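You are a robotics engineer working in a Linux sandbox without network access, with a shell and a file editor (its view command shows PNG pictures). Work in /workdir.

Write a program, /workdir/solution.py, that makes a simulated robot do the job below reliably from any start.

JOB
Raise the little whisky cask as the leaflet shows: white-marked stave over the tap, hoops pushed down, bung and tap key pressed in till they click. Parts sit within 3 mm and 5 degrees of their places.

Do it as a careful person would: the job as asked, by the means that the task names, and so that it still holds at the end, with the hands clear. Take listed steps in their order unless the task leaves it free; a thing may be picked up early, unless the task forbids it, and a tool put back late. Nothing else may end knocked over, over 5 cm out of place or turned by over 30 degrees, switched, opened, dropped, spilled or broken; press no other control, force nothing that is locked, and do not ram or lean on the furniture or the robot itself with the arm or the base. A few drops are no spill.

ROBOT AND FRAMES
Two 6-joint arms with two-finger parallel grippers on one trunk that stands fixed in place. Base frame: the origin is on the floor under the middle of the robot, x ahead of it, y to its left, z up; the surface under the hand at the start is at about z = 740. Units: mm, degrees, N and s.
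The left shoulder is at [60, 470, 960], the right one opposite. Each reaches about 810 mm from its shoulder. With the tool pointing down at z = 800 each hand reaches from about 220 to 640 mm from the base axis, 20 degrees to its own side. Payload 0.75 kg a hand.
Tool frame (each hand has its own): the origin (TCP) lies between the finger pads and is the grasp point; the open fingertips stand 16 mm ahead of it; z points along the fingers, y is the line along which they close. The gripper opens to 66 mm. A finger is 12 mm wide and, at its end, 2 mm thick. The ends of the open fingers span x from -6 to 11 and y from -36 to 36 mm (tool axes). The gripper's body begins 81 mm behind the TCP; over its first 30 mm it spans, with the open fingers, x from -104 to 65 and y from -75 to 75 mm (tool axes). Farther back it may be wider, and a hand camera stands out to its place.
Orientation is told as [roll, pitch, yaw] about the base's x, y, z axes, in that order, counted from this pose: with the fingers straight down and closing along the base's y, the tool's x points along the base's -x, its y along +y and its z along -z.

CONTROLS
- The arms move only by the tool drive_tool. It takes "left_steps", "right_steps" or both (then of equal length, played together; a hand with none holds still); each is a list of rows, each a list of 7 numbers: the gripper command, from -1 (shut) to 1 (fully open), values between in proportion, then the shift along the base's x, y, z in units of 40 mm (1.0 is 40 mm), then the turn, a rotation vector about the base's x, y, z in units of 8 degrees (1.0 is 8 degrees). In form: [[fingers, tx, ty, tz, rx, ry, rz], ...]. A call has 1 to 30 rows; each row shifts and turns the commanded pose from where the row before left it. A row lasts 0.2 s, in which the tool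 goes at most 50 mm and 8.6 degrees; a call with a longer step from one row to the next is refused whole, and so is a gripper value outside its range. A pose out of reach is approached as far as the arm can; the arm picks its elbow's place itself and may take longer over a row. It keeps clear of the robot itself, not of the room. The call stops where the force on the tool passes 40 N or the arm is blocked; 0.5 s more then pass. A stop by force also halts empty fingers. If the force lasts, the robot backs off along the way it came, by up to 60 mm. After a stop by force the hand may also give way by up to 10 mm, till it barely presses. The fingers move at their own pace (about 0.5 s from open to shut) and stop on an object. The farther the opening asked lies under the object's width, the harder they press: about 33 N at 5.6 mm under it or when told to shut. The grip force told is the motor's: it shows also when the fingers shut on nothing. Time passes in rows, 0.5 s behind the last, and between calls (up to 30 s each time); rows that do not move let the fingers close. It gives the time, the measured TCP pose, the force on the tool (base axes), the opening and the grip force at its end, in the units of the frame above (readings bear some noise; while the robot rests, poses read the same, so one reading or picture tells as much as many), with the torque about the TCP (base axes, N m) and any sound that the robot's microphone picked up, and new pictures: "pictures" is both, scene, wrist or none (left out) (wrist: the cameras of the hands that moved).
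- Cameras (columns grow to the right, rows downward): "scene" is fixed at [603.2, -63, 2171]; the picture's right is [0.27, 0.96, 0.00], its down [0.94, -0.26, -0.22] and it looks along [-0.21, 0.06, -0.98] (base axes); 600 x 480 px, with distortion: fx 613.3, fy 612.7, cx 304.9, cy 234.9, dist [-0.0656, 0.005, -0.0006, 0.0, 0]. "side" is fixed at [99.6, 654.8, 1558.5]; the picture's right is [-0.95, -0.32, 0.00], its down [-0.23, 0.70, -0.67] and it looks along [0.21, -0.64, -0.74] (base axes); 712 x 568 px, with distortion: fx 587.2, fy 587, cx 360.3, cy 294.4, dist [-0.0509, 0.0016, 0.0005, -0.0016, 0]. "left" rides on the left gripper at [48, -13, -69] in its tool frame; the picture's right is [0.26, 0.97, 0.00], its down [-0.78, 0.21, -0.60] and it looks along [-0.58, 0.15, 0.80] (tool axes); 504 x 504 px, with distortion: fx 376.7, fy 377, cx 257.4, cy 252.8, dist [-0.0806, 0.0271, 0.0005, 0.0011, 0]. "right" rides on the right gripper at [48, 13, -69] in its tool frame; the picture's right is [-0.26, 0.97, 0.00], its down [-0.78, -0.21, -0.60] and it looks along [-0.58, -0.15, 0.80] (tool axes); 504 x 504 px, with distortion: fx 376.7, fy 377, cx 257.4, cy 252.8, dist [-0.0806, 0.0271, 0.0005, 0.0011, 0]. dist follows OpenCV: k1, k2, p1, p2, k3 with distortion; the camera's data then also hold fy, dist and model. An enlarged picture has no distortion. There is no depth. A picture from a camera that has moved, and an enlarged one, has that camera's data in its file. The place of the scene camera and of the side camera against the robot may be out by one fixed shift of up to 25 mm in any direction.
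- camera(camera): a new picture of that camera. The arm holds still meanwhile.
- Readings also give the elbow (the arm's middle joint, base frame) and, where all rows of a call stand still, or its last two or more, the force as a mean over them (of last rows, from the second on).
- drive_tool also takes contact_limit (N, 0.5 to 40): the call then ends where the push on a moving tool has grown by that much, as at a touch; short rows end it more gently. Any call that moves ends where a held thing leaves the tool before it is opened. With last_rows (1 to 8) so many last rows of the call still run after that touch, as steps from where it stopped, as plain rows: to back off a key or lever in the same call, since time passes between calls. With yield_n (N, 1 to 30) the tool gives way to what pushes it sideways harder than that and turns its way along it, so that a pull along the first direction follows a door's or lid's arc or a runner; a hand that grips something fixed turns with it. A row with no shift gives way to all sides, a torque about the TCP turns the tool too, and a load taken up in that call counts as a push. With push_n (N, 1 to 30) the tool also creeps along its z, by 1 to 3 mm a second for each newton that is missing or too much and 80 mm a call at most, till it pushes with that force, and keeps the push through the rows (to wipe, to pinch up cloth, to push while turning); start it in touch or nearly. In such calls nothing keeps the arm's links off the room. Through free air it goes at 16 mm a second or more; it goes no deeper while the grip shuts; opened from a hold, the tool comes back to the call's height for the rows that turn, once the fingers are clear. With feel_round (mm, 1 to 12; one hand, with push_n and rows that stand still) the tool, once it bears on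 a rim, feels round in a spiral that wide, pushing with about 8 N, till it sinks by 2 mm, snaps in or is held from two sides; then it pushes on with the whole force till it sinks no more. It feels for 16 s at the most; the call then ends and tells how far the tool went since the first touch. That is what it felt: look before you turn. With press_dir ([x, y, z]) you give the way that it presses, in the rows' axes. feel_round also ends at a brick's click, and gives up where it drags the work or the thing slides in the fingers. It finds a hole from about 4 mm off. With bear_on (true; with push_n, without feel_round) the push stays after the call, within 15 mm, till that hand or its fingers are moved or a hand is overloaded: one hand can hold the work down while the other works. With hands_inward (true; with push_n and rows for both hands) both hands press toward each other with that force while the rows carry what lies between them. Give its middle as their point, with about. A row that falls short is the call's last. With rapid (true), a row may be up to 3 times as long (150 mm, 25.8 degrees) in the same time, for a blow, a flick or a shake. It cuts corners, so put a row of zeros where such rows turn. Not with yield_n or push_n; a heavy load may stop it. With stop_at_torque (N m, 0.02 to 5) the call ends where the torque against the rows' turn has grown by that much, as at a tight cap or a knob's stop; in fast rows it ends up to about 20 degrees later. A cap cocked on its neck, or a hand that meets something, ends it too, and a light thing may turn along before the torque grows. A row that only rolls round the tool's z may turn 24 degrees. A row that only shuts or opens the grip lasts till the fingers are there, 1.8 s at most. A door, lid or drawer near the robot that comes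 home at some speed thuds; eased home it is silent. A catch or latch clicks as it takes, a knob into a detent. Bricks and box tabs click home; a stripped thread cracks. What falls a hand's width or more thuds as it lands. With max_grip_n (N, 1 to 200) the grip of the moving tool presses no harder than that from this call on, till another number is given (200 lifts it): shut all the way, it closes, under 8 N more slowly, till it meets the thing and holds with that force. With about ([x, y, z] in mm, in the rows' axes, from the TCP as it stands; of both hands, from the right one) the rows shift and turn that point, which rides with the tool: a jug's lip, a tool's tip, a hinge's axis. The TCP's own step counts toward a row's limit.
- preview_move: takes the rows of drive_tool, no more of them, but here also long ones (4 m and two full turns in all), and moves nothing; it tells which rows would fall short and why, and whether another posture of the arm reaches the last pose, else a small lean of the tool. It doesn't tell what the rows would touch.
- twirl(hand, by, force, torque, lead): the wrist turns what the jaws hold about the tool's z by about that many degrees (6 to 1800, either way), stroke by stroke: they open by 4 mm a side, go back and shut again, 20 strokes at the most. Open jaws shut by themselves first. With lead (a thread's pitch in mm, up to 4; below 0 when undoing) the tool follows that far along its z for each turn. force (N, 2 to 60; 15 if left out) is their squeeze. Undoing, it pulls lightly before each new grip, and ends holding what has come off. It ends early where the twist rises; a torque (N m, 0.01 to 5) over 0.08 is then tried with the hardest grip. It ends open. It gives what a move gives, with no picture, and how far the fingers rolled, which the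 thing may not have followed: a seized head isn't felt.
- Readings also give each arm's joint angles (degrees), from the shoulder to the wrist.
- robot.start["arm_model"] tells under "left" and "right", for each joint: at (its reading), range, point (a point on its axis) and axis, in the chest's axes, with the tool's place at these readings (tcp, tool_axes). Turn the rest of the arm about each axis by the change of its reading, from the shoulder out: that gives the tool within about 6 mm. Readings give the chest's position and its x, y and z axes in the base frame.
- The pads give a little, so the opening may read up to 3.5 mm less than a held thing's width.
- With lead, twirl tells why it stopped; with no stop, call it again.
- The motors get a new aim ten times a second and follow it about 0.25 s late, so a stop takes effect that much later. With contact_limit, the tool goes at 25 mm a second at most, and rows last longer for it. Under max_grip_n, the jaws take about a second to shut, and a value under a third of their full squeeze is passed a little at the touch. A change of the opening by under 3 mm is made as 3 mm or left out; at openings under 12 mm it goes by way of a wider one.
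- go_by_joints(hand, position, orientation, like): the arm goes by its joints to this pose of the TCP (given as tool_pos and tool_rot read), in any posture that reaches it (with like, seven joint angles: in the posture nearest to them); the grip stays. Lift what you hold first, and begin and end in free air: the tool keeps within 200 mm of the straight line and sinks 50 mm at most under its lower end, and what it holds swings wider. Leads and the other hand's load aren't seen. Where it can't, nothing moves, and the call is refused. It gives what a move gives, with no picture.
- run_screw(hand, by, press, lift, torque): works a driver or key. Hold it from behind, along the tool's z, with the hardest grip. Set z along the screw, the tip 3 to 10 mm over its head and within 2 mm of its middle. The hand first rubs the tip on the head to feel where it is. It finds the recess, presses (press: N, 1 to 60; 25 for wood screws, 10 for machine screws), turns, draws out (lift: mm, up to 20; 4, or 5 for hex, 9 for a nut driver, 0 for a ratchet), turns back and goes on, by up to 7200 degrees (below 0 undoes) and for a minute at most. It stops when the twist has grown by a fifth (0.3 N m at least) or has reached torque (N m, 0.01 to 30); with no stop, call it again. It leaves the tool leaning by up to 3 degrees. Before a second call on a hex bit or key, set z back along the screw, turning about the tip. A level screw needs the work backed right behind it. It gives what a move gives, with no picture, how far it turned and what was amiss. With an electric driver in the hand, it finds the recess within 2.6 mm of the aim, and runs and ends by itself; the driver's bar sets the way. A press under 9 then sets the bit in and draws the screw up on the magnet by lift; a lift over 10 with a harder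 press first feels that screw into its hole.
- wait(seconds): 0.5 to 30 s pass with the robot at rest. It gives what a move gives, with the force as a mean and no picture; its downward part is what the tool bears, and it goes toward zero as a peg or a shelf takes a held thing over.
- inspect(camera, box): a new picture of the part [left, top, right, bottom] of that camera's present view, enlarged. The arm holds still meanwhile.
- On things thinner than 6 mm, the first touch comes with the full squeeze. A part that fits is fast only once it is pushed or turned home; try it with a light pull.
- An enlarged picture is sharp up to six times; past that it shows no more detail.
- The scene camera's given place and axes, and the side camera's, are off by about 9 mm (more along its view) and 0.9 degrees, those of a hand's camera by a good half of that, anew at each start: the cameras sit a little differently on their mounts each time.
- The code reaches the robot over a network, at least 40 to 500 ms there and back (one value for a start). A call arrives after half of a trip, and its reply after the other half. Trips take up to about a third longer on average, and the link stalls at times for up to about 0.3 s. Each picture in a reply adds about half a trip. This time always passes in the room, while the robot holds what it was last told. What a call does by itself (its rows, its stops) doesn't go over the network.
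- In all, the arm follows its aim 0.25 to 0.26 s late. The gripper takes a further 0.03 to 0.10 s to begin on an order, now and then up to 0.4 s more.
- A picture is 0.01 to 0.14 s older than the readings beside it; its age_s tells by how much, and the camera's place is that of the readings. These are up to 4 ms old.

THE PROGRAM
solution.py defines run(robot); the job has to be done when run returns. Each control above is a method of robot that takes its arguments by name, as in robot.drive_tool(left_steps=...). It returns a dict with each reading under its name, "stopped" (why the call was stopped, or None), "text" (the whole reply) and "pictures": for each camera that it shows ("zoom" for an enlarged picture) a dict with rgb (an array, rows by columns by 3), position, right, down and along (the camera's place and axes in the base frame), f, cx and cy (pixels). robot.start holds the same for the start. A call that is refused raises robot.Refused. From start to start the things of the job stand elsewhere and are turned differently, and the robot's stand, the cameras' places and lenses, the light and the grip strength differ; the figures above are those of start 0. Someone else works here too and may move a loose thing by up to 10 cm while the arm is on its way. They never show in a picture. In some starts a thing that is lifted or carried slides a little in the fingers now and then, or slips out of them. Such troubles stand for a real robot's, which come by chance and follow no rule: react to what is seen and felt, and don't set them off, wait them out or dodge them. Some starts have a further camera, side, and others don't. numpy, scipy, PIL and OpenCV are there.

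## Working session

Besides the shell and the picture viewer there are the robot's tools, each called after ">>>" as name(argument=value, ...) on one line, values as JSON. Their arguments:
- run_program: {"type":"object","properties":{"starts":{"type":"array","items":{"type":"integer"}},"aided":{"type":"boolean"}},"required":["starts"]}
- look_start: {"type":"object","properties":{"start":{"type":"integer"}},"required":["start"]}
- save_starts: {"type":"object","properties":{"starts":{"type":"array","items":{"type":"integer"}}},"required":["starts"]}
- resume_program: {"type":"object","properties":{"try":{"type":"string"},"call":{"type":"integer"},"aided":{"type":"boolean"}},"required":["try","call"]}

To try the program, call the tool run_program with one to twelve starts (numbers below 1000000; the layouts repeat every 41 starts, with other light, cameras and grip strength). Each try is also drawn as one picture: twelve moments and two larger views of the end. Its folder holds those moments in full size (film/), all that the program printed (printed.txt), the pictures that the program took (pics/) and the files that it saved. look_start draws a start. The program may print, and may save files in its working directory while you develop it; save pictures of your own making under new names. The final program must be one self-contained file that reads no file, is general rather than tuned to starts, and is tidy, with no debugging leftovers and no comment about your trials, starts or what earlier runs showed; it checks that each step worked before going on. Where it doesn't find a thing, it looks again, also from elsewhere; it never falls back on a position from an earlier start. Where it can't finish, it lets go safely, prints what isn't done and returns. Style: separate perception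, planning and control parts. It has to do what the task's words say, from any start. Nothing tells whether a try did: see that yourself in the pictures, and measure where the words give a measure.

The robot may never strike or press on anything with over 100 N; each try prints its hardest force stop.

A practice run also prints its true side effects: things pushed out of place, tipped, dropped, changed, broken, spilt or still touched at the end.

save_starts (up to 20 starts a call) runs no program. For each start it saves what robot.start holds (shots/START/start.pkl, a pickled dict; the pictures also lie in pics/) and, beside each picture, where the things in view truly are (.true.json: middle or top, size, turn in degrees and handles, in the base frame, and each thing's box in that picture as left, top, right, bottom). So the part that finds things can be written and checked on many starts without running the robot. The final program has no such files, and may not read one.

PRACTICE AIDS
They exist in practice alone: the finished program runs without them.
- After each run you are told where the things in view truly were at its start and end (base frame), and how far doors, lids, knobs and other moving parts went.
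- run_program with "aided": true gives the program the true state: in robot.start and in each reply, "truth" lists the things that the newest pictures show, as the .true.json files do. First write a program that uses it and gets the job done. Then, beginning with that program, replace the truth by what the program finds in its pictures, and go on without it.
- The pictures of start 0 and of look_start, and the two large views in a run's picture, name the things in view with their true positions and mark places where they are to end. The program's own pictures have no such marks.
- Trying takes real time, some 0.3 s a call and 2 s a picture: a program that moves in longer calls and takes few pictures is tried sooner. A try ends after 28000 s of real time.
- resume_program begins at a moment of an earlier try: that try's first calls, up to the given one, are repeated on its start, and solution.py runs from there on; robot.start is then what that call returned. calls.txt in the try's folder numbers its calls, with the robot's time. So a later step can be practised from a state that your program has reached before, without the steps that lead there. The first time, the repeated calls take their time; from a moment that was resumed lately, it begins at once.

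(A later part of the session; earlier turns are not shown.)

>>> run_program(starts=[23,24,34,15,17,36,37,38,39,43,62,73], aided=true)

```text
start 23: the program ran to its end; ended at 2109 s after 1022 calls; force stops 0; side effects: none; picture: runs/023_start23/film.png
truly, at the start (base frame, mm): marked tap stave middle [411.0, 231.0, 815.0], turned 0.0 degrees; oak stave middle [475.0, 416.0, 815.0], turned 0.0 degrees; oak stave middle [475.0, 379.0, 815.0], turned 0.0 degrees; oak stave middle [475.0, 342.0, 815.0], turned 0.0 degrees; oak stave middle [475.0, 305.0, 815.0], turned 0.0 degrees; oak stave middle [475.0, 268.0, 815.0], turned 0.0 degrees; oak stave middle [475.0, 231.0, 815.0], turned 0.0 degrees; oak stave middle [411.0, 416.0, 815.0], turned 0.0 degrees; oak stave middle [411.0, 379.0, 815.0], turned 0.0 degrees; oak stave middle [411.0, 342.0, 815.0], turned 0.0 degrees; oak stave middle [411.0, 305.0, 815.0], turned 0.0 degrees; oak stave middle [411.0, 268.0, 815.0], turned 0.0 degrees; large hoop middle [319.0, -106.0, 747.0], turned 102.0 degrees; medium hoop middle [501.0, -72.0, 747.0], turned 180.0 degrees; small hoop middle [299.0, 394.0, 747.0], turned 77.0 degrees; cask lid middle [280.0, 241.0, 757.0], turned 94.0 degrees
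truly, at the end (base frame, mm): marked tap stave middle [345.0, 95.0, 872.0], turned -90.0 degrees; oak stave middle [352.0, 123.0, 872.0], turned -120.0 degrees; oak stave middle [400.0, 150.0, 872.0], turned -180.0 degrees; oak stave middle [448.0, 67.0, 872.0], turned 60.0 degrees; oak stave middle [456.0, 95.0, 872.0], turned 90.0 degrees; oak stave middle [448.0, 123.0, 872.0], turned 120.0 degrees; oak stave middle [428.0, 143.0, 872.0], turned 150.0 degrees; oak stave middle [372.0, 143.0, 872.0], turned -150.0 degrees; oak stave middle [400.0, 40.0, 872.0], turned 0.0 degrees; oak stave middle [352.0, 68.0, 872.0], turned -60.0 degrees; oak stave middle [373.0, 47.0, 872.0], turned -30.0 degrees; oak stave middle [428.0, 47.0, 872.0], turned 30.0 degrees; large hoop middle [400.0, 95.0, 843.0], turned 66.0 degrees; medium hoop middle [400.0, 95.0, 882.0], turned -153.0 degrees; small hoop middle [400.0, 95.0, 922.0], turned -113.0 degrees; cask lid middle [401.0, 95.0, 951.0], turned 172.0 degrees
Trying again: stopped in row 7 (left hand): the held thing left the tool; the commanded pose is now the measured one
Trying again: the fingers do not get round the small hoop
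Trying again: the tap key is not in the fingers
Trying again: the tap key is not in the fingers
Trying again: the tap key is not in the fingers
Trying again: the tap key is not in the fingers
Trying again: the tap key is not in the fingers
Trying again: the tap key is not in the fingers
Trying again: stopped in row 6 (left hand): the held thing left the tool; the commanded pose is now the measured one
Trying again: right hand out of reach, approached as far as the arm can
calls 1022 sim 2108.4 real 2160

start 24: the program ran to its end; ended at 1530 s after 834 calls; force stops 0; side effects: none; picture: runs/023_start24/film.png
truly, at the start (base frame, mm): marked tap stave middle [411.0, 130.0, 815.0], turned 0.0 degrees; oak stave middle [475.0, 315.0, 815.0], turned 0.0 degrees; oak stave middle [475.0, 278.0, 815.0], turned 0.0 degrees; oak stave middle [475.0, 241.0, 815.0], turned 0.0 degrees; oak stave middle [475.0, 204.0, 815.0], turned 0.0 degrees; oak stave middle [475.0, 167.0, 815.0], turned 0.0 degrees; oak stave middle [475.0, 130.0, 815.0], turned 0.0 degrees; oak stave middle [411.0, 315.0, 815.0], turned 0.0 degrees; oak stave middle [411.0, 278.0, 815.0], turned 0.0 degrees; oak stave middle [411.0, 241.0, 815.0], turned 0.0 degrees; oak stave middle [411.0, 204.0, 815.0], turned 0.0 degrees; oak stave middle [411.0, 167.0, 815.0], turned 0.0 degrees; large hoop middle [305.0, -170.0, 747.0], turned 90.0 degrees; medium hoop middle [483.0, -198.0, 747.0], turned 16.0 degrees; small hoop middle [305.0, 295.0, 747.0], turned 75.0 degrees; cask lid middle [295.0, 138.0, 757.0], turned 89.0 degrees
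truly, at the end (base frame, mm): marked tap stave middle [345.0, -5.0, 872.0], turned -90.0 degrees; oak stave middle [352.0, -33.0, 872.0], turned -60.0 degrees; oak stave middle [373.0, 43.0, 872.0], turned -150.0 degrees; oak stave middle [448.0, 23.0, 872.0], turned 120.0 degrees; oak stave middle [428.0, 43.0, 872.0], turned 150.0 degrees; oak stave middle [401.0, 50.0, 872.0], turned 180.0 degrees; oak stave middle [352.0, 23.0, 872.0], turned -120.0 degrees; oak stave middle [428.0, -53.0, 872.0], turned 30.0 degrees; oak stave middle [448.0, -32.0, 872.0], turned 60.0 degrees; oak stave middle [400.0, -60.0, 872.0], turned 0.0 degrees; oak stave middle [372.0, -53.0, 872.0], turned -30.0 degrees; oak stave middle [456.0, -4.0, 872.0], turned 90.0 degrees; large hoop middle [400.0, -5.0, 843.0], turned 91.0 degrees; medium hoop middle [400.0, -5.0, 882.0], turned 78.0 degrees; small hoop middle [400.0, -5.0, 922.0], turned -107.0 degrees; cask lid middle [401.0, -5.0, 951.0], turned 4.0 degrees
calls 834 sim 1530.1 real 1723

start 34: the program ran to its end; ended at 1816 s after 862 calls; force stops 0; side effects: none; picture: runs/023_start34/film.png
truly, at the start (base frame, mm): marked tap stave middle [411.0, 130.0, 815.0], turned 0.0 degrees; oak stave middle [475.0, 315.0, 815.0], turned 0.0 degrees; oak stave middle [475.0, 278.0, 815.0], turned 0.0 degrees; oak stave middle [475.0, 241.0, 815.0], turned 0.0 degrees; oak stave middle [475.0, 204.0, 815.0], turned 0.0 degrees; oak stave middle [475.0, 167.0, 815.0], turned 0.0 degrees; oak stave middle [475.0, 130.0, 815.0], turned 0.0 degrees; oak stave middle [411.0, 315.0, 815.0], turned 0.0 degrees; oak stave middle [411.0, 278.0, 815.0], turned 0.0 degrees; oak stave middle [411.0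, 241.0, 815.0], turned 0.0 degrees; oak stave middle [411.0, 204.0, 815.0], turned 0.0 degrees; oak stave middle [411.0, 167.0, 815.0], turned 0.0 degrees; large hoop middle [283.0, -183.0, 747.0], turned 86.0 degrees; medium hoop middle [525.0, -297.0, 747.0], turned 104.0 degrees; small hoop middle [288.0, 280.0, 747.0], turned 99.0 degrees; cask lid middle [284.0, 136.0, 757.0], turned 91.0 degrees
truly, at the end (base frame, mm): marked tap stave middle [345.0, -5.0, 872.0], turned -90.0 degrees; oak stave middle [352.0, -33.0, 872.0], turned -60.0 degrees; oak stave middle [372.0, 43.0, 872.0], turned -150.0 degrees; oak stave middle [448.0, 23.0, 872.0], turned 120.0 degrees; oak stave middle [428.0, 43.0, 872.0], turned 150.0 degrees; oak stave middle [401.0, 51.0, 872.0], turned 180.0 degrees; oak stave middle [352.0, 22.0, 872.0], turned -120.0 degrees; oak stave middle [448.0, -32.0, 872.0], turned 60.0 degrees; oak stave middle [428.0, -53.0, 872.0], turned 30.0 degrees; oak stave middle [400.0, -60.0, 872.0], turned 0.0 degrees; oak stave middle [373.0, -53.0, 872.0], turned -30.0 degrees; oak stave middle [456.0, -4.0, 872.0], turned 90.0 degrees; large hoop middle [400.0, -5.0, 842.0], turned -12.0 degrees; medium hoop middle [400.0, -5.0, 883.0], turned -163.0 degrees; small hoop middle [400.0, -5.0, 922.0], turned -138.0 degrees; cask lid middle [401.0, -5.0, 951.0], turned 37.0 degrees
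calls 862 sim 1815.7 real 1973

start 15: the program ran to its end; ended at 2259 s after 1011 calls; force stops 0; side effects: none; picture: runs/023_start15/film.png
truly, at the start (base frame, mm): marked tap stave middle [461.0, 180.0, 815.0], turned 0.0 degrees; oak stave middle [525.0, 365.0, 815.0], turned 0.0 degrees; oak stave middle [525.0, 328.0, 815.0], turned 0.0 degrees; oak stave middle [525.0, 291.0, 815.0], turned 0.0 degrees; oak stave middle [525.0, 254.0, 815.0], turned 0.0 degrees; oak stave middle [525.0, 217.0, 815.0], turned 0.0 degrees; oak stave middle [525.0, 180.0, 815.0], turned 0.0 degrees; oak stave middle [461.0, 365.0, 815.0], turned 0.0 degrees; oak stave middle [461.0, 328.0, 815.0], turned 0.0 degrees; oak stave middle [461.0, 291.0, 815.0], turned 0.0 degrees; oak stave middle [461.0, 254.0, 815.0], turned 0.0 degrees; oak stave middle [461.0, 217.0, 815.0], turned 0.0 degrees; large hoop middle [355.0, -120.0, 747.0], turned 90.0 degrees; medium hoop middle [539.0, -151.0, 747.0], turned 163.0 degrees; small hoop middle [349.0, 336.0, 747.0], turned 86.0 degrees; cask lid middle [363.0, 192.0, 757.0], turned 84.0 degrees
truly, at the end (base frame, mm): marked tap stave middle [395.0, 45.0, 872.0], turned -90.0 degrees; oak stave middle [402.0, 73.0, 872.0], turned -120.0 degrees; oak stave middle [498.0, 73.0, 872.0], turned 120.0 degrees; oak stave middle [478.0, 93.0, 872.0], turned 150.0 degrees; oak stave middle [450.0, 100.0, 872.0], turned 180.0 degrees; oak stave middle [423.0, 93.0, 872.0], turned -150.0 degrees; oak stave middle [402.0, 17.0, 872.0], turned -60.0 degrees; oak stave middle [423.0, -3.0, 872.0], turned -30.0 degrees; oak stave middle [498.0, 17.0, 872.0], turned 60.0 degrees; oak stave middle [478.0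, -3.0, 872.0], turned 30.0 degrees; oak stave middle [450.0, -11.0, 872.0], turned 0.0 degrees; oak stave middle [506.0, 45.0, 872.0], turned 90.0 degrees; large hoop middle [450.0, 45.0, 844.0], turned 98.0 degrees; medium hoop middle [450.0, 45.0, 883.0], turned 176.0 degrees; small hoop middle [450.0, 45.0, 922.0], turned -114.0 degrees; cask lid middle [451.0, 45.0, 951.0], turned 169.0 degrees
Trying again: the fingers do not get round the large hoop
Trying again: the fingers do not get round the small hoop
Trying again: the small hoop does not show in the fingers
Trying again: the fingers do not get round the small hoop
Trying again: the small hoop is not in the fingers
Trying again: the fingers do not get round the small hoop
calls 1011 sim 2259.2 real 2391

start 17: the program ran to its end; ended at 1905 s after 814 calls; force stops 0; side effects: none; picture: runs/023_start17/film.png
truly, at the start (base frame, mm): marked tap stave middle [361.0, 181.0, 815.0], turned 0.0 degrees; oak stave middle [425.0, 366.0, 815.0], turned 0.0 degrees; oak stave middle [425.0, 329.0, 815.0], turned 0.0 degrees; oak stave middle [425.0, 292.0, 815.0], turned 0.0 degrees; oak stave middle [425.0, 255.0, 815.0], turned 0.0 degrees; oak stave middle [425.0, 218.0, 815.0], turned 0.0 degrees; oak stave middle [425.0, 181.0, 815.0], turned 0.0 degrees; oak stave middle [361.0, 366.0, 815.0], turned 0.0 degrees; oak stave middle [361.0, 329.0, 815.0], turned 0.0 degrees; oak stave middle [361.0, 292.0, 815.0], turned 0.0 degrees; oak stave middle [361.0, 255.0, 815.0], turned 0.0 degrees; oak stave middle [361.0, 218.0, 815.0], turned 0.0 degrees; large hoop middle [266.0, -143.0, 747.0], turned 101.0 degrees; medium hoop middle [441.0, -145.0, 747.0], turned 177.0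 degrees; small hoop middle [224.0, 362.0, 747.0], turned 87.0 degrees; cask lid middle [250.0, 188.0, 757.0], turned 91.0 degrees
truly, at the end (base frame, mm): marked tap stave middle [236.0, 168.0, 771.0], turned 57.0 degrees; oak stave middle [494.0, 168.0, 744.0], turned 164.0 degrees; oak stave middle [314.0, 219.0, 757.0], turned -163.0 degrees; oak stave middle [417.0, 46.0, 872.0], turned 66.0 degrees; oak stave middle [284.0, 214.0, 762.0], turned -167.0 degrees; oak stave middle [423.0, 84.0, 872.0], turned 96.0 degrees; oak stave middle [395.0, 108.0, 872.0], turned 127.0 degrees; oak stave middle [393.0, 39.0, 873.0], turned 36.0 degrees; oak stave middle [227.0, -2.0, 744.0], turned -12.0 degrees; oak stave middle [368.0, 22.0, 873.0], turned 3.0 degrees; oak stave middle [271.0, -50.0, 744.0], turned -13.0 degrees; oak stave middle [273.0, -26.0, 753.0], turned -149.0 degrees; large hoop middle [350.0, 48.0, 912.0], turned -125.0 degrees; medium hoop middle [441.0, -145.0, 747.0], turned 177.0 degrees; small hoop middle [224.0, 362.0, 747.0], turned 87.0 degrees; cask lid middle [251.0, 188.0, 757.0], turned 91.0 degrees
Trying again: the large hoop is not in the fingers
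Trying again: the large hoop does not show in the fingers
Trying again: left hand out of reach, approached as far as the arm can
Stopped, as the large hoop was not found. Not done: fitting the large hoop, fitting the medium hoop, fitting the small hoop, pressing in the lid, pressing in the bung, pressing in the tap key.
calls 814 sim 1904.5 real 1754

start 36: the program ran to its end; ended at 1800 s after 831 calls; force stops 0; side effects: none; picture: runs/023_start36/film.png
truly, at the start (base frame, mm): marked tap stave middle [361.0, 180.0, 815.0], turned 0.0 degrees; oak stave middle [425.0, 365.0, 815.0], turned 0.0 degrees; oak stave middle [425.0, 328.0, 815.0], turned 0.0 degrees; oak stave middle [425.0, 291.0, 815.0], turned 0.0 degrees; oak stave middle [425.0, 254.0, 815.0], turned 0.0 degrees; oak stave middle [425.0, 217.0, 815.0], turned 0.0 degrees; oak stave middle [425.0, 180.0, 815.0], turned 0.0 degrees; oak stave middle [361.0, 365.0, 815.0], turned 0.0 degrees; oak stave middle [361.0, 328.0, 815.0], turned 0.0 degrees; oak stave middle [361.0, 291.0, 815.0], turned 0.0 degrees; oak stave middle [361.0, 254.0, 815.0], turned 0.0 degrees; oak stave middle [361.0, 217.0, 815.0], turned 0.0 degrees; large hoop middle [247.0, -159.0, 747.0], turned 71.0 degrees; medium hoop middle [424.0, -133.0, 747.0], turned 82.0 degrees; small hoop middle [255.0, 350.0, 747.0], turned 82.0 degrees; cask lid middle [242.0, 183.0, 757.0], turned 90.0 degrees
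truly, at the end (base frame, mm): marked tap stave middle [295.0, 45.0, 872.0], turned -90.0 degrees; oak stave middle [323.0, 93.0, 872.0], turned -150.0 degrees; oak stave middle [302.0, 73.0, 872.0], turned -120.0 degrees; oak stave middle [406.0, 45.0, 872.0], turned 90.0 degrees; oak stave middle [398.0, 73.0, 872.0], turned 120.0 degrees; oak stave middle [378.0, 93.0, 872.0], turned 150.0 degrees; oak stave middle [350.0, 100.0, 872.0], turned 180.0 degrees; oak stave middle [398.0, 17.0, 872.0], turned 60.0 degrees; oak stave middle [323.0, -3.0, 872.0], turned -30.0 degrees; oak stave middle [378.0, -3.0, 872.0], turned 30.0 degrees; oak stave middle [350.0, -10.0, 872.0], turned 0.0 degrees; oak stave middle [302.0, 17.0, 872.0], turned -60.0 degrees; large hoop middle [350.0, 45.0, 843.0], turned -5.0 degrees; medium hoop middle [350.0, 45.0, 883.0], turned 55.0 degrees; small hoop middle [350.0, 45.0, 922.0], turned -94.0 degrees; cask lid middle [351.0, 45.0, 951.0], turned 108.0 degrees
Trying again: the large hoop is not in the fingers
calls 831 sim 1800.3 real 1940

start 37: the program ran to its end; ended at 1767 s after 861 calls; force stops 0; side effects: none; picture: runs/023_start37/film.png
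truly, at the start (base frame, mm): marked tap stave middle [411.0, 330.0, 815.0], turned 0.0 degrees; oak stave middle [475.0, 515.0, 815.0], turned 0.0 degrees; oak stave middle [475.0, 478.0, 815.0], turned 0.0 degrees; oak stave middle [475.0, 441.0, 815.0], turned 0.0 degrees; oak stave middle [475.0, 404.0, 815.0], turned 0.0 degrees; oak stave middle [475.0, 367.0, 815.0], turned 0.0 degrees; oak stave middle [475.0, 330.0, 815.0], turned 0.0 degrees; oak stave middle [411.0, 515.0, 815.0], turned 0.0 degrees; oak stave middle [411.0, 478.0, 815.0], turned 0.0 degrees; oak stave middle [411.0, 441.0, 815.0], turned 0.0 degrees; oak stave middle [411.0, 404.0, 815.0], turned 0.0 degrees; oak stave middle [411.0, 367.0, 815.0], turned 0.0 degrees; large hoop middle [329.0, -18.0, 747.0], turned 105.0 degrees; medium hoop middle [534.0, 9.0, 747.0], turned 10.0 degrees; small hoop middle [309.0, 488.0, 747.0], turned 95.0 degrees; cask lid middle [300.0, 340.0, 757.0], turned 89.0 degrees
truly, at the end (base frame, mm): marked tap stave middle [345.0, 195.0, 872.0], turned -90.0 degrees; oak stave middle [372.0, 243.0, 872.0], turned -150.0 degrees; oak stave middle [352.0, 223.0, 872.0], turned -120.0 degrees; oak stave middle [400.0, 251.0, 872.0], turned 180.0 degrees; oak stave middle [448.0, 223.0, 872.0], turned 120.0 degrees; oak stave middle [400.0, 140.0, 872.0], turned 0.0 degrees; oak stave middle [372.0, 147.0, 872.0], turned -30.0 degrees; oak stave middle [427.0, 243.0, 872.0], turned 150.0 degrees; oak stave middle [455.0, 195.0, 872.0], turned 90.0 degrees; oak stave middle [448.0, 167.0, 872.0], turned 60.0 degrees; oak stave middle [428.0, 147.0, 872.0], turned 30.0 degrees; oak stave middle [352.0, 167.0, 872.0], turned -60.0 degrees; large hoop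 middle [400.0, 195.0, 844.0], turned -168.0 degrees; medium hoop middle [400.0, 195.0, 883.0], turned 16.0 degrees; small hoop middle [400.0, 195.0, 921.0], turned 80.0 degrees; cask lid middle [400.0, 195.0, 951.0], turned -111.0 degrees
Trying again: the tap key is no longer where it was
calls 861 sim 1767.2 real 1791

start 38: the program ran to its end; ended at 1702 s after 816 calls; force stops 0; side effects: none; picture: runs/023_start38/film.png
truly, at the start (base frame, mm): marked tap stave middle [361.0, 180.0, 815.0], turned 0.0 degrees; oak stave middle [425.0, 365.0, 815.0], turned 0.0 degrees; oak stave middle [425.0, 328.0, 815.0], turned 0.0 degrees; oak stave middle [425.0, 291.0, 815.0], turned 0.0 degrees; oak stave middle [425.0, 254.0, 815.0], turned 0.0 degrees; oak stave middle [425.0, 217.0, 815.0], turned 0.0 degrees; oak stave middle [425.0, 180.0, 815.0], turned 0.0 degrees; oak stave middle [361.0, 365.0, 815.0], turned 0.0 degrees; oak stave middle [361.0, 328.0, 815.0], turned 0.0 degrees; oak stave middle [361.0, 291.0, 815.0], turned 0.0 degrees; oak stave middle [361.0, 254.0, 815.0], turned 0.0 degrees; oak stave middle [361.0, 217.0, 815.0], turned 0.0 degrees; large hoop middle [239.0, -125.0, 747.0], turned 93.0 degrees; medium hoop middle [498.0, -120.0, 747.0], turned 99.0 degrees; small hoop middle [260.0, 333.0, 747.0], turned 92.0 degrees; cask lid middle [233.0, 195.0, 757.0], turned 92.0 degrees
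truly, at the end (base frame, mm): marked tap stave middle [295.0, 45.0, 872.0], turned -90.0 degrees; oak stave middle [323.0, 93.0, 872.0], turned -150.0 degrees; oak stave middle [302.0, 73.0, 872.0], turned -120.0 degrees; oak stave middle [405.0, 44.0, 872.0], turned 90.0 degrees; oak stave middle [398.0, 72.0, 872.0], turned 120.0 degrees; oak stave middle [378.0, 93.0, 872.0], turned 150.0 degrees; oak stave middle [350.0, 100.0, 872.0], turned -180.0 degrees; oak stave middle [398.0, 17.0, 872.0], turned 60.0 degrees; oak stave middle [323.0, -3.0, 872.0], turned -30.0 degrees; oak stave middle [378.0, -3.0, 872.0], turned 30.0 degrees; oak stave middle [351.0, -10.0, 872.0], turned 0.0 degrees; oak stave middle [302.0, 17.0, 872.0], turned -60.0 degrees; large hoop middle [350.0, 45.0, 843.0], turned 39.0 degrees; medium hoop middle [350.0, 45.0, 882.0], turned 121.0 degrees; small hoop middle [350.0, 45.0, 922.0], turned -175.0 degrees; cask lid middle [351.0, 45.0, 951.0], turned 117.0 degrees
calls 816 sim 1702.2 real 1856

start 39: the program ran to its end; ended at 1993 s after 1066 calls; force stops 0; side effects: none; picture: runs/023_start39/film.png
truly, at the start (base frame, mm): marked tap stave middle [511.0, 230.0, 815.0], turned 0.0 degrees; oak stave middle [575.0, 415.0, 815.0], turned 0.0 degrees; oak stave middle [575.0, 378.0, 815.0], turned 0.0 degrees; oak stave middle [575.0, 341.0, 815.0], turned 0.0 degrees; oak stave middle [575.0, 304.0, 815.0], turned 0.0 degrees; oak stave middle [575.0, 267.0, 815.0], turned 0.0 degrees; oak stave middle [575.0, 230.0, 815.0], turned 0.0 degrees; oak stave middle [511.0, 415.0, 815.0], turned 0.0 degrees; oak stave middle [511.0, 378.0, 815.0], turned 0.0 degrees; oak stave middle [511.0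, 341.0, 815.0], turned 0.0 degrees; oak stave middle [511.0, 304.0, 815.0], turned 0.0 degrees; oak stave middle [511.0, 267.0, 815.0], turned 0.0 degrees; large hoop middle [405.0, -70.0, 747.0], turned 90.0 degrees; medium hoop middle [668.0, -137.0, 747.0], turned -153.0 degrees; small hoop middle [398.0, 388.0, 747.0], turned 92.0 degrees; cask lid middle [402.0, 242.0, 757.0], turned 96.0 degrees
truly, at the end (base frame, mm): marked tap stave middle [445.0, 95.0, 872.0], turned -90.0 degrees; oak stave middle [452.0, 122.0, 872.0], turned -120.0 degrees; oak stave middle [500.0, 150.0, 872.0], turned 180.0 degrees; oak stave middle [548.0, 123.0, 872.0], turned 120.0 degrees; oak stave middle [500.0, 39.0, 872.0], turned 0.0 degrees; oak stave middle [472.0, 47.0, 872.0], turned -30.0 degrees; oak stave middle [452.0, 67.0, 872.0], turned -60.0 degrees; oak stave middle [473.0, 143.0, 872.0], turned -150.0 degrees; oak stave middle [528.0, 143.0, 872.0], turned 150.0 degrees; oak stave middle [548.0, 67.0, 872.0], turned 60.0 degrees; oak stave middle [556.0, 95.0, 872.0], turned 90.0 degrees; oak stave middle [528.0, 47.0, 872.0], turned 30.0 degrees; large hoop middle [500.0, 95.0, 843.0], turned 101.0 degrees; medium hoop middle [500.0, 95.0, 882.0], turned -139.0 degrees; small hoop middle [500.0, 95.0, 921.0], turned -65.0 degrees; cask lid middle [500.0, 95.0, 951.0], turned -142.0 degrees
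Trying again: stopped in row 8 (left hand): the held thing left the tool; the commanded pose is now the measured one
calls 1066 sim 1993.0 real 2240

start 43: the program ran to its end; ended at 1991 s after 872 calls; force stops 1, the hardest at 40 N; side effects: none; picture: runs/023_start43/film.png
truly, at the start (base frame, mm): marked tap stave middle [411.0, 131.0, 815.0], turned 0.0 degrees; oak stave middle [475.0, 316.0, 815.0], turned 0.0 degrees; oak stave middle [475.0, 279.0, 815.0], turned 0.0 degrees; oak stave middle [475.0, 242.0, 815.0], turned 0.0 degrees; oak stave middle [475.0, 205.0, 815.0], turned 0.0 degrees; oak stave middle [475.0, 168.0, 815.0], turned 0.0 degrees; oak stave middle [475.0, 131.0, 815.0], turned 0.0 degrees; oak stave middle [411.0, 316.0, 815.0], turned 0.0 degrees; oak stave middle [411.0, 279.0, 815.0], turned 0.0 degrees; oak stave middle [411.0, 242.0, 815.0], turned 0.0 degrees; oak stave middle [411.0, 205.0, 815.0], turned 0.0 degrees; oak stave middle [411.0, 168.0, 815.0], turned 0.0 degrees; large hoop middle [359.0, -194.0, 747.0], turned 78.0 degrees; medium hoop middle [532.0, -196.0, 747.0], turned 21.0 degrees; small hoop middle [293.0, 317.0, 747.0], turned 0.0 degrees; cask lid middle [299.0, 151.0, 757.0], turned 95.0 degrees
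truly, at the end (base frame, mm): marked tap stave middle [345.0, -5.0, 872.0], turned -90.0 degrees; oak stave middle [352.0, -32.0, 872.0], turned -60.0 degrees; oak stave middle [372.0, 43.0, 872.0], turned -150.0 degrees; oak stave middle [448.0, 23.0, 872.0], turned 120.0 degrees; oak stave middle [428.0, 43.0, 872.0], turned 150.0 degrees; oak stave middle [400.0, 51.0, 872.0], turned 180.0 degrees; oak stave middle [352.0, 23.0, 872.0], turned -120.0 degrees; oak stave middle [428.0, -52.0, 872.0], turned 30.0 degrees; oak stave middle [449.0, -31.0, 872.0], turned 61.0 degrees; oak stave middle [400.0, -60.0, 872.0], turned 0.0 degrees; oak stave middle [372.0, -53.0, 872.0], turned -30.0 degrees; oak stave middle [456.0, -4.0, 872.0], turned 90.0 degrees; large hoop middle [400.0, -5.0, 843.0], turned -113.0 degrees; medium hoop middle [400.0, -5.0, 882.0], turned 21.0 degrees; small hoop middle [400.0, -4.0, 923.0], turned -84.0 degrees; cask lid middle [402.0, -4.0, 951.0], turned 152.0 degrees
Trying again: stopped in row 7 (left hand): the held thing left the tool; the commanded pose is now the measured one
Trying again: stopped in row 1 (right hand): the force on the tool passed its limit at 40 N (the readings are from after the stop); the commanded pose is now the measured one
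calls 872 sim 1991.2 real 2096

start 62: the program ran to its end; ended at 2018 s after 1011 calls; force stops 0; side effects: none; picture: runs/023_start62/film.png
truly, at the start (base frame, mm): marked tap stave middle [461.0, 81.0, 815.0], turned 0.0 degrees; oak stave middle [525.0, 266.0, 815.0], turned 0.0 degrees; oak stave middle [525.0, 229.0, 815.0], turned 0.0 degrees; oak stave middle [525.0, 192.0, 815.0], turned 0.0 degrees; oak stave middle [525.0, 155.0, 815.0], turned 0.0 degrees; oak stave middle [525.0, 118.0, 815.0], turned 0.0 degrees; oak stave middle [525.0, 81.0, 815.0], turned 0.0 degrees; oak stave middle [461.0, 266.0, 815.0], turned 0.0 degrees; oak stave middle [461.0, 229.0, 815.0], turned 0.0 degrees; oak stave middle [461.0, 192.0, 815.0], turned 0.0 degrees; oak stave middle [461.0, 155.0, 815.0], turned 0.0 degrees; oak stave middle [461.0, 118.0, 815.0], turned 0.0 degrees; large hoop middle [373.0, -225.0, 747.0], turned -90.0 degrees; medium hoop middle [578.0, -238.0, 747.0], turned 101.0 degrees; small hoop middle [325.0, 241.0, 747.0], turned 87.0 degrees; cask lid middle [360.0, 99.0, 757.0], turned 91.0 degrees
truly, at the end (base frame, mm): marked tap stave middle [395.0, -55.0, 872.0], turned -90.0 degrees; oak stave middle [450.0, 0.0, 872.0], turned -180.0 degrees; oak stave middle [450.0, -110.0, 872.0], turned 0.0 degrees; oak stave middle [422.0, -7.0, 872.0], turned -150.0 degrees; oak stave middle [402.0, -27.0, 872.0], turned -120.0 degrees; oak stave middle [423.0, -103.0, 872.0], turned -30.0 degrees; oak stave middle [402.0, -82.0, 872.0], turned -60.0 degrees; oak stave middle [478.0, -7.0, 872.0], turned 150.0 degrees; oak stave middle [498.0, -27.0, 872.0], turned 120.0 degrees; oak stave middle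 [498.0, -82.0, 872.0], turned 60.0 degrees; oak stave middle [478.0, -103.0, 872.0], turned 30.0 degrees; oak stave middle [506.0, -55.0, 872.0], turned 90.0 degrees; large hoop middle [450.0, -55.0, 843.0], turned 138.0 degrees; medium hoop middle [450.0, -55.0, 883.0], turned 54.0 degrees; small hoop middle [450.0, -55.0, 922.0], turned -140.0 degrees; cask lid middle [451.0, -56.0, 951.0], turned 25.0 degrees
calls 1011 sim 2018.1 real 2139

start 73: the program ran to its end; ended at 1784 s after 873 calls; force stops 0; side effects: none; picture: runs/023_start73/film.png
truly, at the start (base frame, mm): marked tap stave middle [361.0, -20.0, 815.0], turned 0.0 degrees; oak stave middle [425.0, 165.0, 815.0], turned 0.0 degrees; oak stave middle [425.0, 128.0, 815.0], turned 0.0 degrees; oak stave middle [425.0, 91.0, 815.0], turned 0.0 degrees; oak stave middle [425.0, 54.0, 815.0], turned 0.0 degrees; oak stave middle [425.0, 17.0, 815.0], turned 0.0 degrees; oak stave middle [425.0, -20.0, 815.0], turned 0.0 degrees; oak stave middle [361.0, 165.0, 815.0], turned 0.0 degrees; oak stave middle [361.0, 128.0, 815.0], turned 0.0 degrees; oak stave middle [361.0, 91.0, 815.0], turned 0.0 degrees; oak stave middle [361.0, 54.0, 815.0], turned 0.0 degrees; oak stave middle [361.0, 17.0, 815.0], turned 0.0 degrees; large hoop middle [277.0, -367.0, 747.0], turned 90.0 degrees; medium hoop middle [517.0, -366.0, 747.0], turned 5.0 degrees; small hoop middle [247.0, 155.0, 747.0], turned 78.0 degrees; cask lid middle [255.0, -8.0, 757.0], turned 98.0 degrees
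truly, at the end (base frame, mm): marked tap stave middle [294.0, -155.0, 872.0], turned -90.0 degrees; oak stave middle [302.0, -183.0, 872.0], turned -60.0 degrees; oak stave middle [302.0, -127.0, 872.0], turned -120.0 degrees; oak stave middle [322.0, -203.0, 872.0], turned -30.0 degrees; oak stave middle [398.0, -183.0, 872.0], turned 60.0 degrees; oak stave middle [398.0, -127.0, 872.0], turned 120.0 degrees; oak stave middle [405.0, -154.0, 872.0], turned 91.0 degrees; oak stave middle [322.0, -107.0, 872.0], turned -150.0 degrees; oak stave middle [350.0, -210.0, 872.0], turned 0.0 degrees; oak stave middle [377.0, -203.0, 872.0], turned 30.0 degrees; oak stave middle [377.0, -107.0, 872.0], turned 150.0 degrees; oak stave middle [349.0, -100.0, 872.0], turned -180.0 degrees; large hoop middle [350.0, -155.0, 843.0], turned -123.0 degrees; medium hoop middle [350.0, -155.0, 883.0], turned -26.0 degrees; small hoop middle [350.0, -155.0, 922.0], turned 173.0 degrees; cask lid middle [351.0, -154.0, 951.0], turned 173.0 degrees
calls 873 sim 1783.8 real 1866
```

```bash
cd /workdir && ls && timeout 60 tmp/sum.sh 023; ls runs 2>/dev/null | tail -15; cat tmp/lg.sh tmp/sum.sh
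```

```text
__pycache__
build.sh
old
pics
runs
shots
solution.py
src
start0
tmp
023_start15 snaps 2 low 0 mis 6 [1.5,-0.7,-2.7] [1.4,2.7,1.3] [-0.9,-2.1,1.4] [0.1,-0.2,-0.2] [-0.0,-0.9,-0.6] [0.6,-0.6,-0.3,0.1] 
023_start17 snaps 0 low 1 mis 6 [79.5,-4.0,-32.6,-1.1] 
023_start23 snaps 2 low 0 mis 12 [0.8,-2.0,1.3] [-0.4,-0.9,-2.0] [0.0,-2.2,0.6] [0.5,-0.2,0.1] [-0.2,-0.4,0.2] [1.2,0.5,-1.0,0.7] 
023_start24 snaps 2 low 0 mis 0 [0.8,1.3,-0.5] [-0.5,1.2,0.2] [-0.9,-1.2,1.2] [0.2,-0.0,-0.0] [-0.2,-0.1,0.0] [-0.1,0.9,0.0,0.2] 
023_start34 snaps 2 low 0 mis 0 [0.1,0.7,1.2] [1.2,-1.0,1.9] [-1.3,-0.2,-1.2] [0.4,0.1,0.1] [-0.1,-0.0,-0.3] [0.3,-0.4,-1.0,0.1] 
023_start36 snaps 2 low 1 mis 1 [0.5,-1.5,-1.7] [0.4,-2.6,-1.7] [-0.6,-2.3,0.5] [0.5,-0.2,0.1] [-0.2,-0.0,0.1] [0.2,0.9,-0.1,0.2] 
023_start37 snaps 2 low 0 mis 1 [1.2,-0.1,2.5] [0.2,2.2,-1.0] [-1.1,1.2,0.9] [0.2,-0.2,0.1] [0.1,0.1,-0.6] [0.7,0.6,-1.9,-0.5] 
023_start38 snaps 2 low 0 mis 0 [1.0,1.4,0.8] [-0.4,0.2,2.0] [0.2,1.4,-0.2] [0.4,-0.4,0.0] [0.1,-0.0,0.5] [0.8,1.8,1.2,-0.2] 
023_start39 snaps 2 low 0 mis 1 [1.0,-0.4,0.8] [-0.6,-0.9,1.4] [-1.8,-1.7,-0.3] [0.3,-0.3,-0.1] [-0.1,-1.1,-0.3] [1.3,0.7,-0.1,-0.4] 
023_start43 snaps 2 low 0 mis 2 [1.1,-1.5,2.2] [-0.2,-0.3,-1.6] [-0.4,2.3,-2.1] [0.3,-0.0,0.1] [-0.3,0.5,-0.1] [0.9,0.3,-1.7,-1.5] 
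023_start62 snaps 2 low 0 mis 0 [0.3,2.8,0.5] [1.3,-1.6,0.2] [-0.9,-0.3,-0.3] [0.7,0.1,0.4] [1.1,-1.3,-1.7] [0.8,-0.8,-0.2,0.8] 
023_start73 snaps 2 low 0 mis 0 [0.4,-0.5,0.3] [1.0,-1.1,-1.0] [-0.3,0.6,-0.9] [0.7,0.1,0.0] [-0.4,0.0,-0.1] [1.4,-0.7,0.8,-0.6] 
022_start33
022_start34
022_start35
023_start15
023_start17
023_start23
023_start24
023_start34
023_start36
023_start37
023_start38
023_start39
023_start43
023_start62
023_start73
#!/bin/bash
# lg.sh RUN FROM TO [regex to drop]
grep -v "${4:-look\|travel\|   line\|settle\|pressing}" /workdir/runs/$1/log.txt | awk -v a=$2 -v b=$3 '$1>=a && $1<=b {$2=""; print}' | sed 's/TRUE-seen/T/; s/, /,/g; s/ c 1.00//' | cut -c1-150
#!/bin/bash
# sum.sh RUNNO : last home readings, snaps, mishaps
for d in /workdir/runs/$1_start*; do echo -n "$(basename $d) snaps $(grep -c 'click True' $d/log.txt) low $(grep -c 'lowered False' $d/log.txt) mis $(grep -c MISHAP $d/log.txt) "; for t in "large hoop" "medium hoop" "small hoop" "lid" "bung" "tap key"; do grep "at_rest $t" $d/log.txt | tail -1 | sed 's/.*home\[[^,]*,[^,]*, \([^]]*\)\].*/[\1]/; s/, /,/g; s/,-\?0.0\]/]/' | cut -c1-40 | tr '\n' ' '; done; echo; done
```

```bash
cd /workdir; wc -l src/*; grep -n "MISHAP" runs/023_start17/log.txt; cat runs/023_start17/printed.txt | head -30; ls runs/023_start17 runs/023_start17/film
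```

```text
   210 src/10_geometry.py
   293 src/20_shapes.py
   178 src/25_world.py
   311 src/30_pictures.py
   115 src/35_calibration.py
   233 src/40_things.py
    97 src/50_paths.py
   246 src/55_routes.py
   111 src/57_views.py
   152 src/60_servo.py
   245 src/65_hands.py
   146 src/67_lookout.py
   183 src/70_job.py
   123 src/dev_trace.py
  2643 total
397: 365  691.8 MISHAP the large hoop is not in the fingers
444: 405  790.4 MISHAP the large hoop does not show in the fingers
489: 446  903.0 MISHAP left hand out of reach, approached as far as the arm can
602: 562 1208.0 MISHAP the large hoop was not found
676: 639 1416.9 MISHAP the large hoop was not found
849: 810 1886.3 MISHAP the large hoop was not found
Trying again: the large hoop is not in the fingers
Trying again: the large hoop does not show in the fingers
Trying again: left hand out of reach, approached as far as the arm can
Stopped, as the large hoop was not found. Not done: fitting the large hoop, fitting the medium hoop, fitting the small hoop, pressing in the lid, pressing in the bung, pressing in the tap key.
calls 814 sim 1904.5 real 1754
runs/023_start17:
calls.txt
ck_348_87_972_243_80_963.pkl
ck_374_79_1067_280_12_1029.pkl
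ck_476_147_1081_281_-470_1150.pkl
ck_476_64_861_345_-351_928.pkl
film
film.png
hang.txt
log.pkl
log.txt
pics
printed.txt
solution.py

runs/023_start17/film:
00_0s.png
01_59s.png
02_109s.png
03_179s.png
04_288s.png
05_443s.png
06_618s.png
07_865s.png
08_1077s.png
09_1334s.png
10_1571s.png
11_1905s.png
```

```bash
cd /workdir && cat src/70_job.py
```

```text
# ======================================================================================
# The job
# ======================================================================================

class Cooper:
    def __init__(self, robot):
        self.world = World(robot.start)
        self.hands = {arm: Hand(robot, self.world, arm) for arm in self.world.arms}
        for arm, hand in self.hands.items():
            hand.partner = self.hands[self.world.other(arm)]
        self.lookout = Lookout(self.world, list(self.hands.values()))
        self.marked, self.order = None, []
        world = self.world
        self.to_do = [("finding the cask's stand", self.get_bearings), ("finding the parts", self.find_parts),
                      ("raising the staves", self.raise_staves), ("closing the ring", self.close_ring)]
        self.to_do += [("fitting the " + hoop.name, functools.partial(self.fit_hoop, hoop)) for hoop in world.hoops]
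        self.to_do += [("pressing in the " + thing.name, functools.partial(self.press_in, thing))
                       for thing in (world.lid, world.bung, world.key)]

    def get_bearings(self):
        left, right = self.hands.values()
        left.find_the_bench(USUAL_STAND)
        right.find_the_bench(left.arm.stand)
        shots = right.calibrate() + left.calibrate()
        self.marked = self.lookout.find_marked_stave(shots)
        self.marked.looks = PAINTED_STAVE
        foot = find_leaflet(shots)
        if foot is not None:
            self.world.leaflet = leaflet_solid(LEAFLET_WIDTH + 30).placed(foot)

    def find_parts(self):
        world = self.world
        self.lookout.search_table([world.lid, *world.hoops, world.bung, world.key], world.arms[0].tool.t)
        self.order = stave_order(world, self.marked)

    def set_down(self, hand, station):
        """Bring the held thing to a station, with a look at the grip before each try."""
        thing = hand.arm.held
        hand.reach(station.above[0] @ hand.arm.grip)
        for misses in range(6):
            hand.feel()
            if not self.lookout.check_grip(hand) and thing.shape in HOOPS:
                raise Mishap(f"the {thing.name} does not show in the fingers")
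            way = varied(self.world, thing, station, misses)
            if hand.lower(way):
                return
            hand.lift(way)
        raise Mishap(f"the {thing.name} does not go down")

    def transfer(self, thing, move):
        """Take a thing and put it at the move's end; if that fails, put it back."""
        hand, thing.pose = self.hands[move.arm], move.start.pose
        if thing.on_table:
            hand.partner.park()
        try:
            hand.take(thing, move.grip)
            hand.lift(move.start)
            self.set_down(hand, move.end)
            if thing.shape is HOOPS[-1] and not thing.on_table:
                hand.wedge_hoop(move.grip.opening)
        except Mishap:
            with contextlib.suppress(Mishap):
                if move.arm.held:
                    hand.feel()
                    hand.reach(move.start.above[0] @ move.arm.grip)
                    hand.lower(move.start)
            raise
        finally:
            hand.let_go(move.grip.opening)

    def bring(self, thing, anew=False):
        """Carry a thing to its home, move by move, and see where it is after each."""
        if thing.pose is None:
            self.lookout.find(thing, thing.home)
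        for _ in range(9):
            if thing.has_arrived() and not anew:
                return
            moves, anew = route_home(self.world, thing, self.world.arms), False
            if not moves:
                self.lookout.find(thing, thing.pose)
                raise Mishap(f"the {thing.name} is out of reach")
            move = moves[0]
            try:
                self.transfer(thing, move)
            except Mishap as mishap:
                print("Trying again:", mishap)
                self.lookout.find(thing, move.start.pose, move.end.pose)
            else:
                if thing.shape is not STAVE or not self.look_after_stave(self.hands[move.arm], thing):
                    self.lookout.find(thing, move.end.pose, move.start.pose)
        raise Mishap(f"the {thing.name} did not get to its place")

    def look_after_stave(self, hand, stave):
        """See how a stave and its neighbours stand once it is let go; False if it does not show."""
        shots = [hand.look()]
        for other in self.world.staves:
            if other is not stave and other.pose and length(other.pose.t - stave.pose.t) < 45:
                self.lookout.update(shots, other)
        return self.lookout.update(shots, stave)

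    def lean_in(self, staves):
        """Push those of the staves onto the liner that stand off it; whether there were any."""
        loose = [stave for stave in staves if stave.stands_off() > 2.5]
        for stave in loose:
            push = leaning_push(self.world, stave)
            if push is None:
                self.bring(stave, anew=True)
            else:
                self.hands[push.arm].push_in(push)
                stave.pose = stave.home
        return bool(loose)

    def raise_staves(self):
        raised = []
        for stave, place in self.order:
            stave.home = stave_seat(place)
            self.bring(stave)
            raised.append(stave)
            with contextlib.suppress(Mishap):
                self.lean_in(raised)

    def close_ring(self):
        staves = self.world.staves
        for _ in range(4):
            self.lookout.measure_ring(staves)
            astray = [stave for stave in staves if not stave.has_arrived()]
            for stave in astray:
                self.bring(stave)
            if not self.lean_in(staves) and not astray:
                return
        raise Mishap("not all staves lean on the liner")

    def fit_hoop(self, hoop):
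        """Drop the hoop over the staves, then drive it down from its highest side, again and again."""
        futile = []
        for _ in range(16):
            self.bring(hoop, anew=len(futile) % 2 == 1 and hoop.over_the_staves().max() > -0.5)
            push = None if hoop.is_home() or hoop.is_home(0.7, 3.9) else driving_push(self.world, hoop, futile)
            if push is None:
                break
            before = hoop.pose
            self.hands[push.arm].push_down(push)
            self.lookout.find(hoop, before)
            futile = futile + [push] if length(before.step_to(hoop.pose)[2:5]) < 1 else []
        if not hoop.is_home(2.6, 4.6):
            raise Mishap(f"the {hoop.name} does not go down to its place")

    def press_in(self, thing):
        """Set a thing in its hole, then take it anew from above and press it home."""
        for force in (30, 34, 36, 36, 36):
            self.bring(thing)
            if thing.is_home() and (thing.clicked or thing.shape is LID):
                return
            move = pressing_move(self.world, thing)
            if move is None:
                raise Mishap(f"no hand gets to the {thing.name}")
            hand, thing.pose = self.hands[move.arm], move.start.pose
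            try:
                hand.take(thing, move.grip)
                hand.press_home(move.end.pose, force)
            finally:
                hand.let_go(move.grip.opening)
            self.lookout.find(thing, thing.pose)
        raise Mishap(f"the {thing.name} does not go home")

    def work(self):
        setbacks = 0
        while self.to_do:
            try:
                self.to_do[0][1]()
                del self.to_do[0]
                setbacks = 0
            except Mishap as mishap:
                setbacks += 1
                if setbacks == 3:
                    print(f"Stopped, as {mishap}. Not done: {', '.join(name for name, _ in self.to_do)}.")
                    break
        for hand in self.hands.values():
            hand.park()


def run(robot):
    Cooper(robot).work()
```

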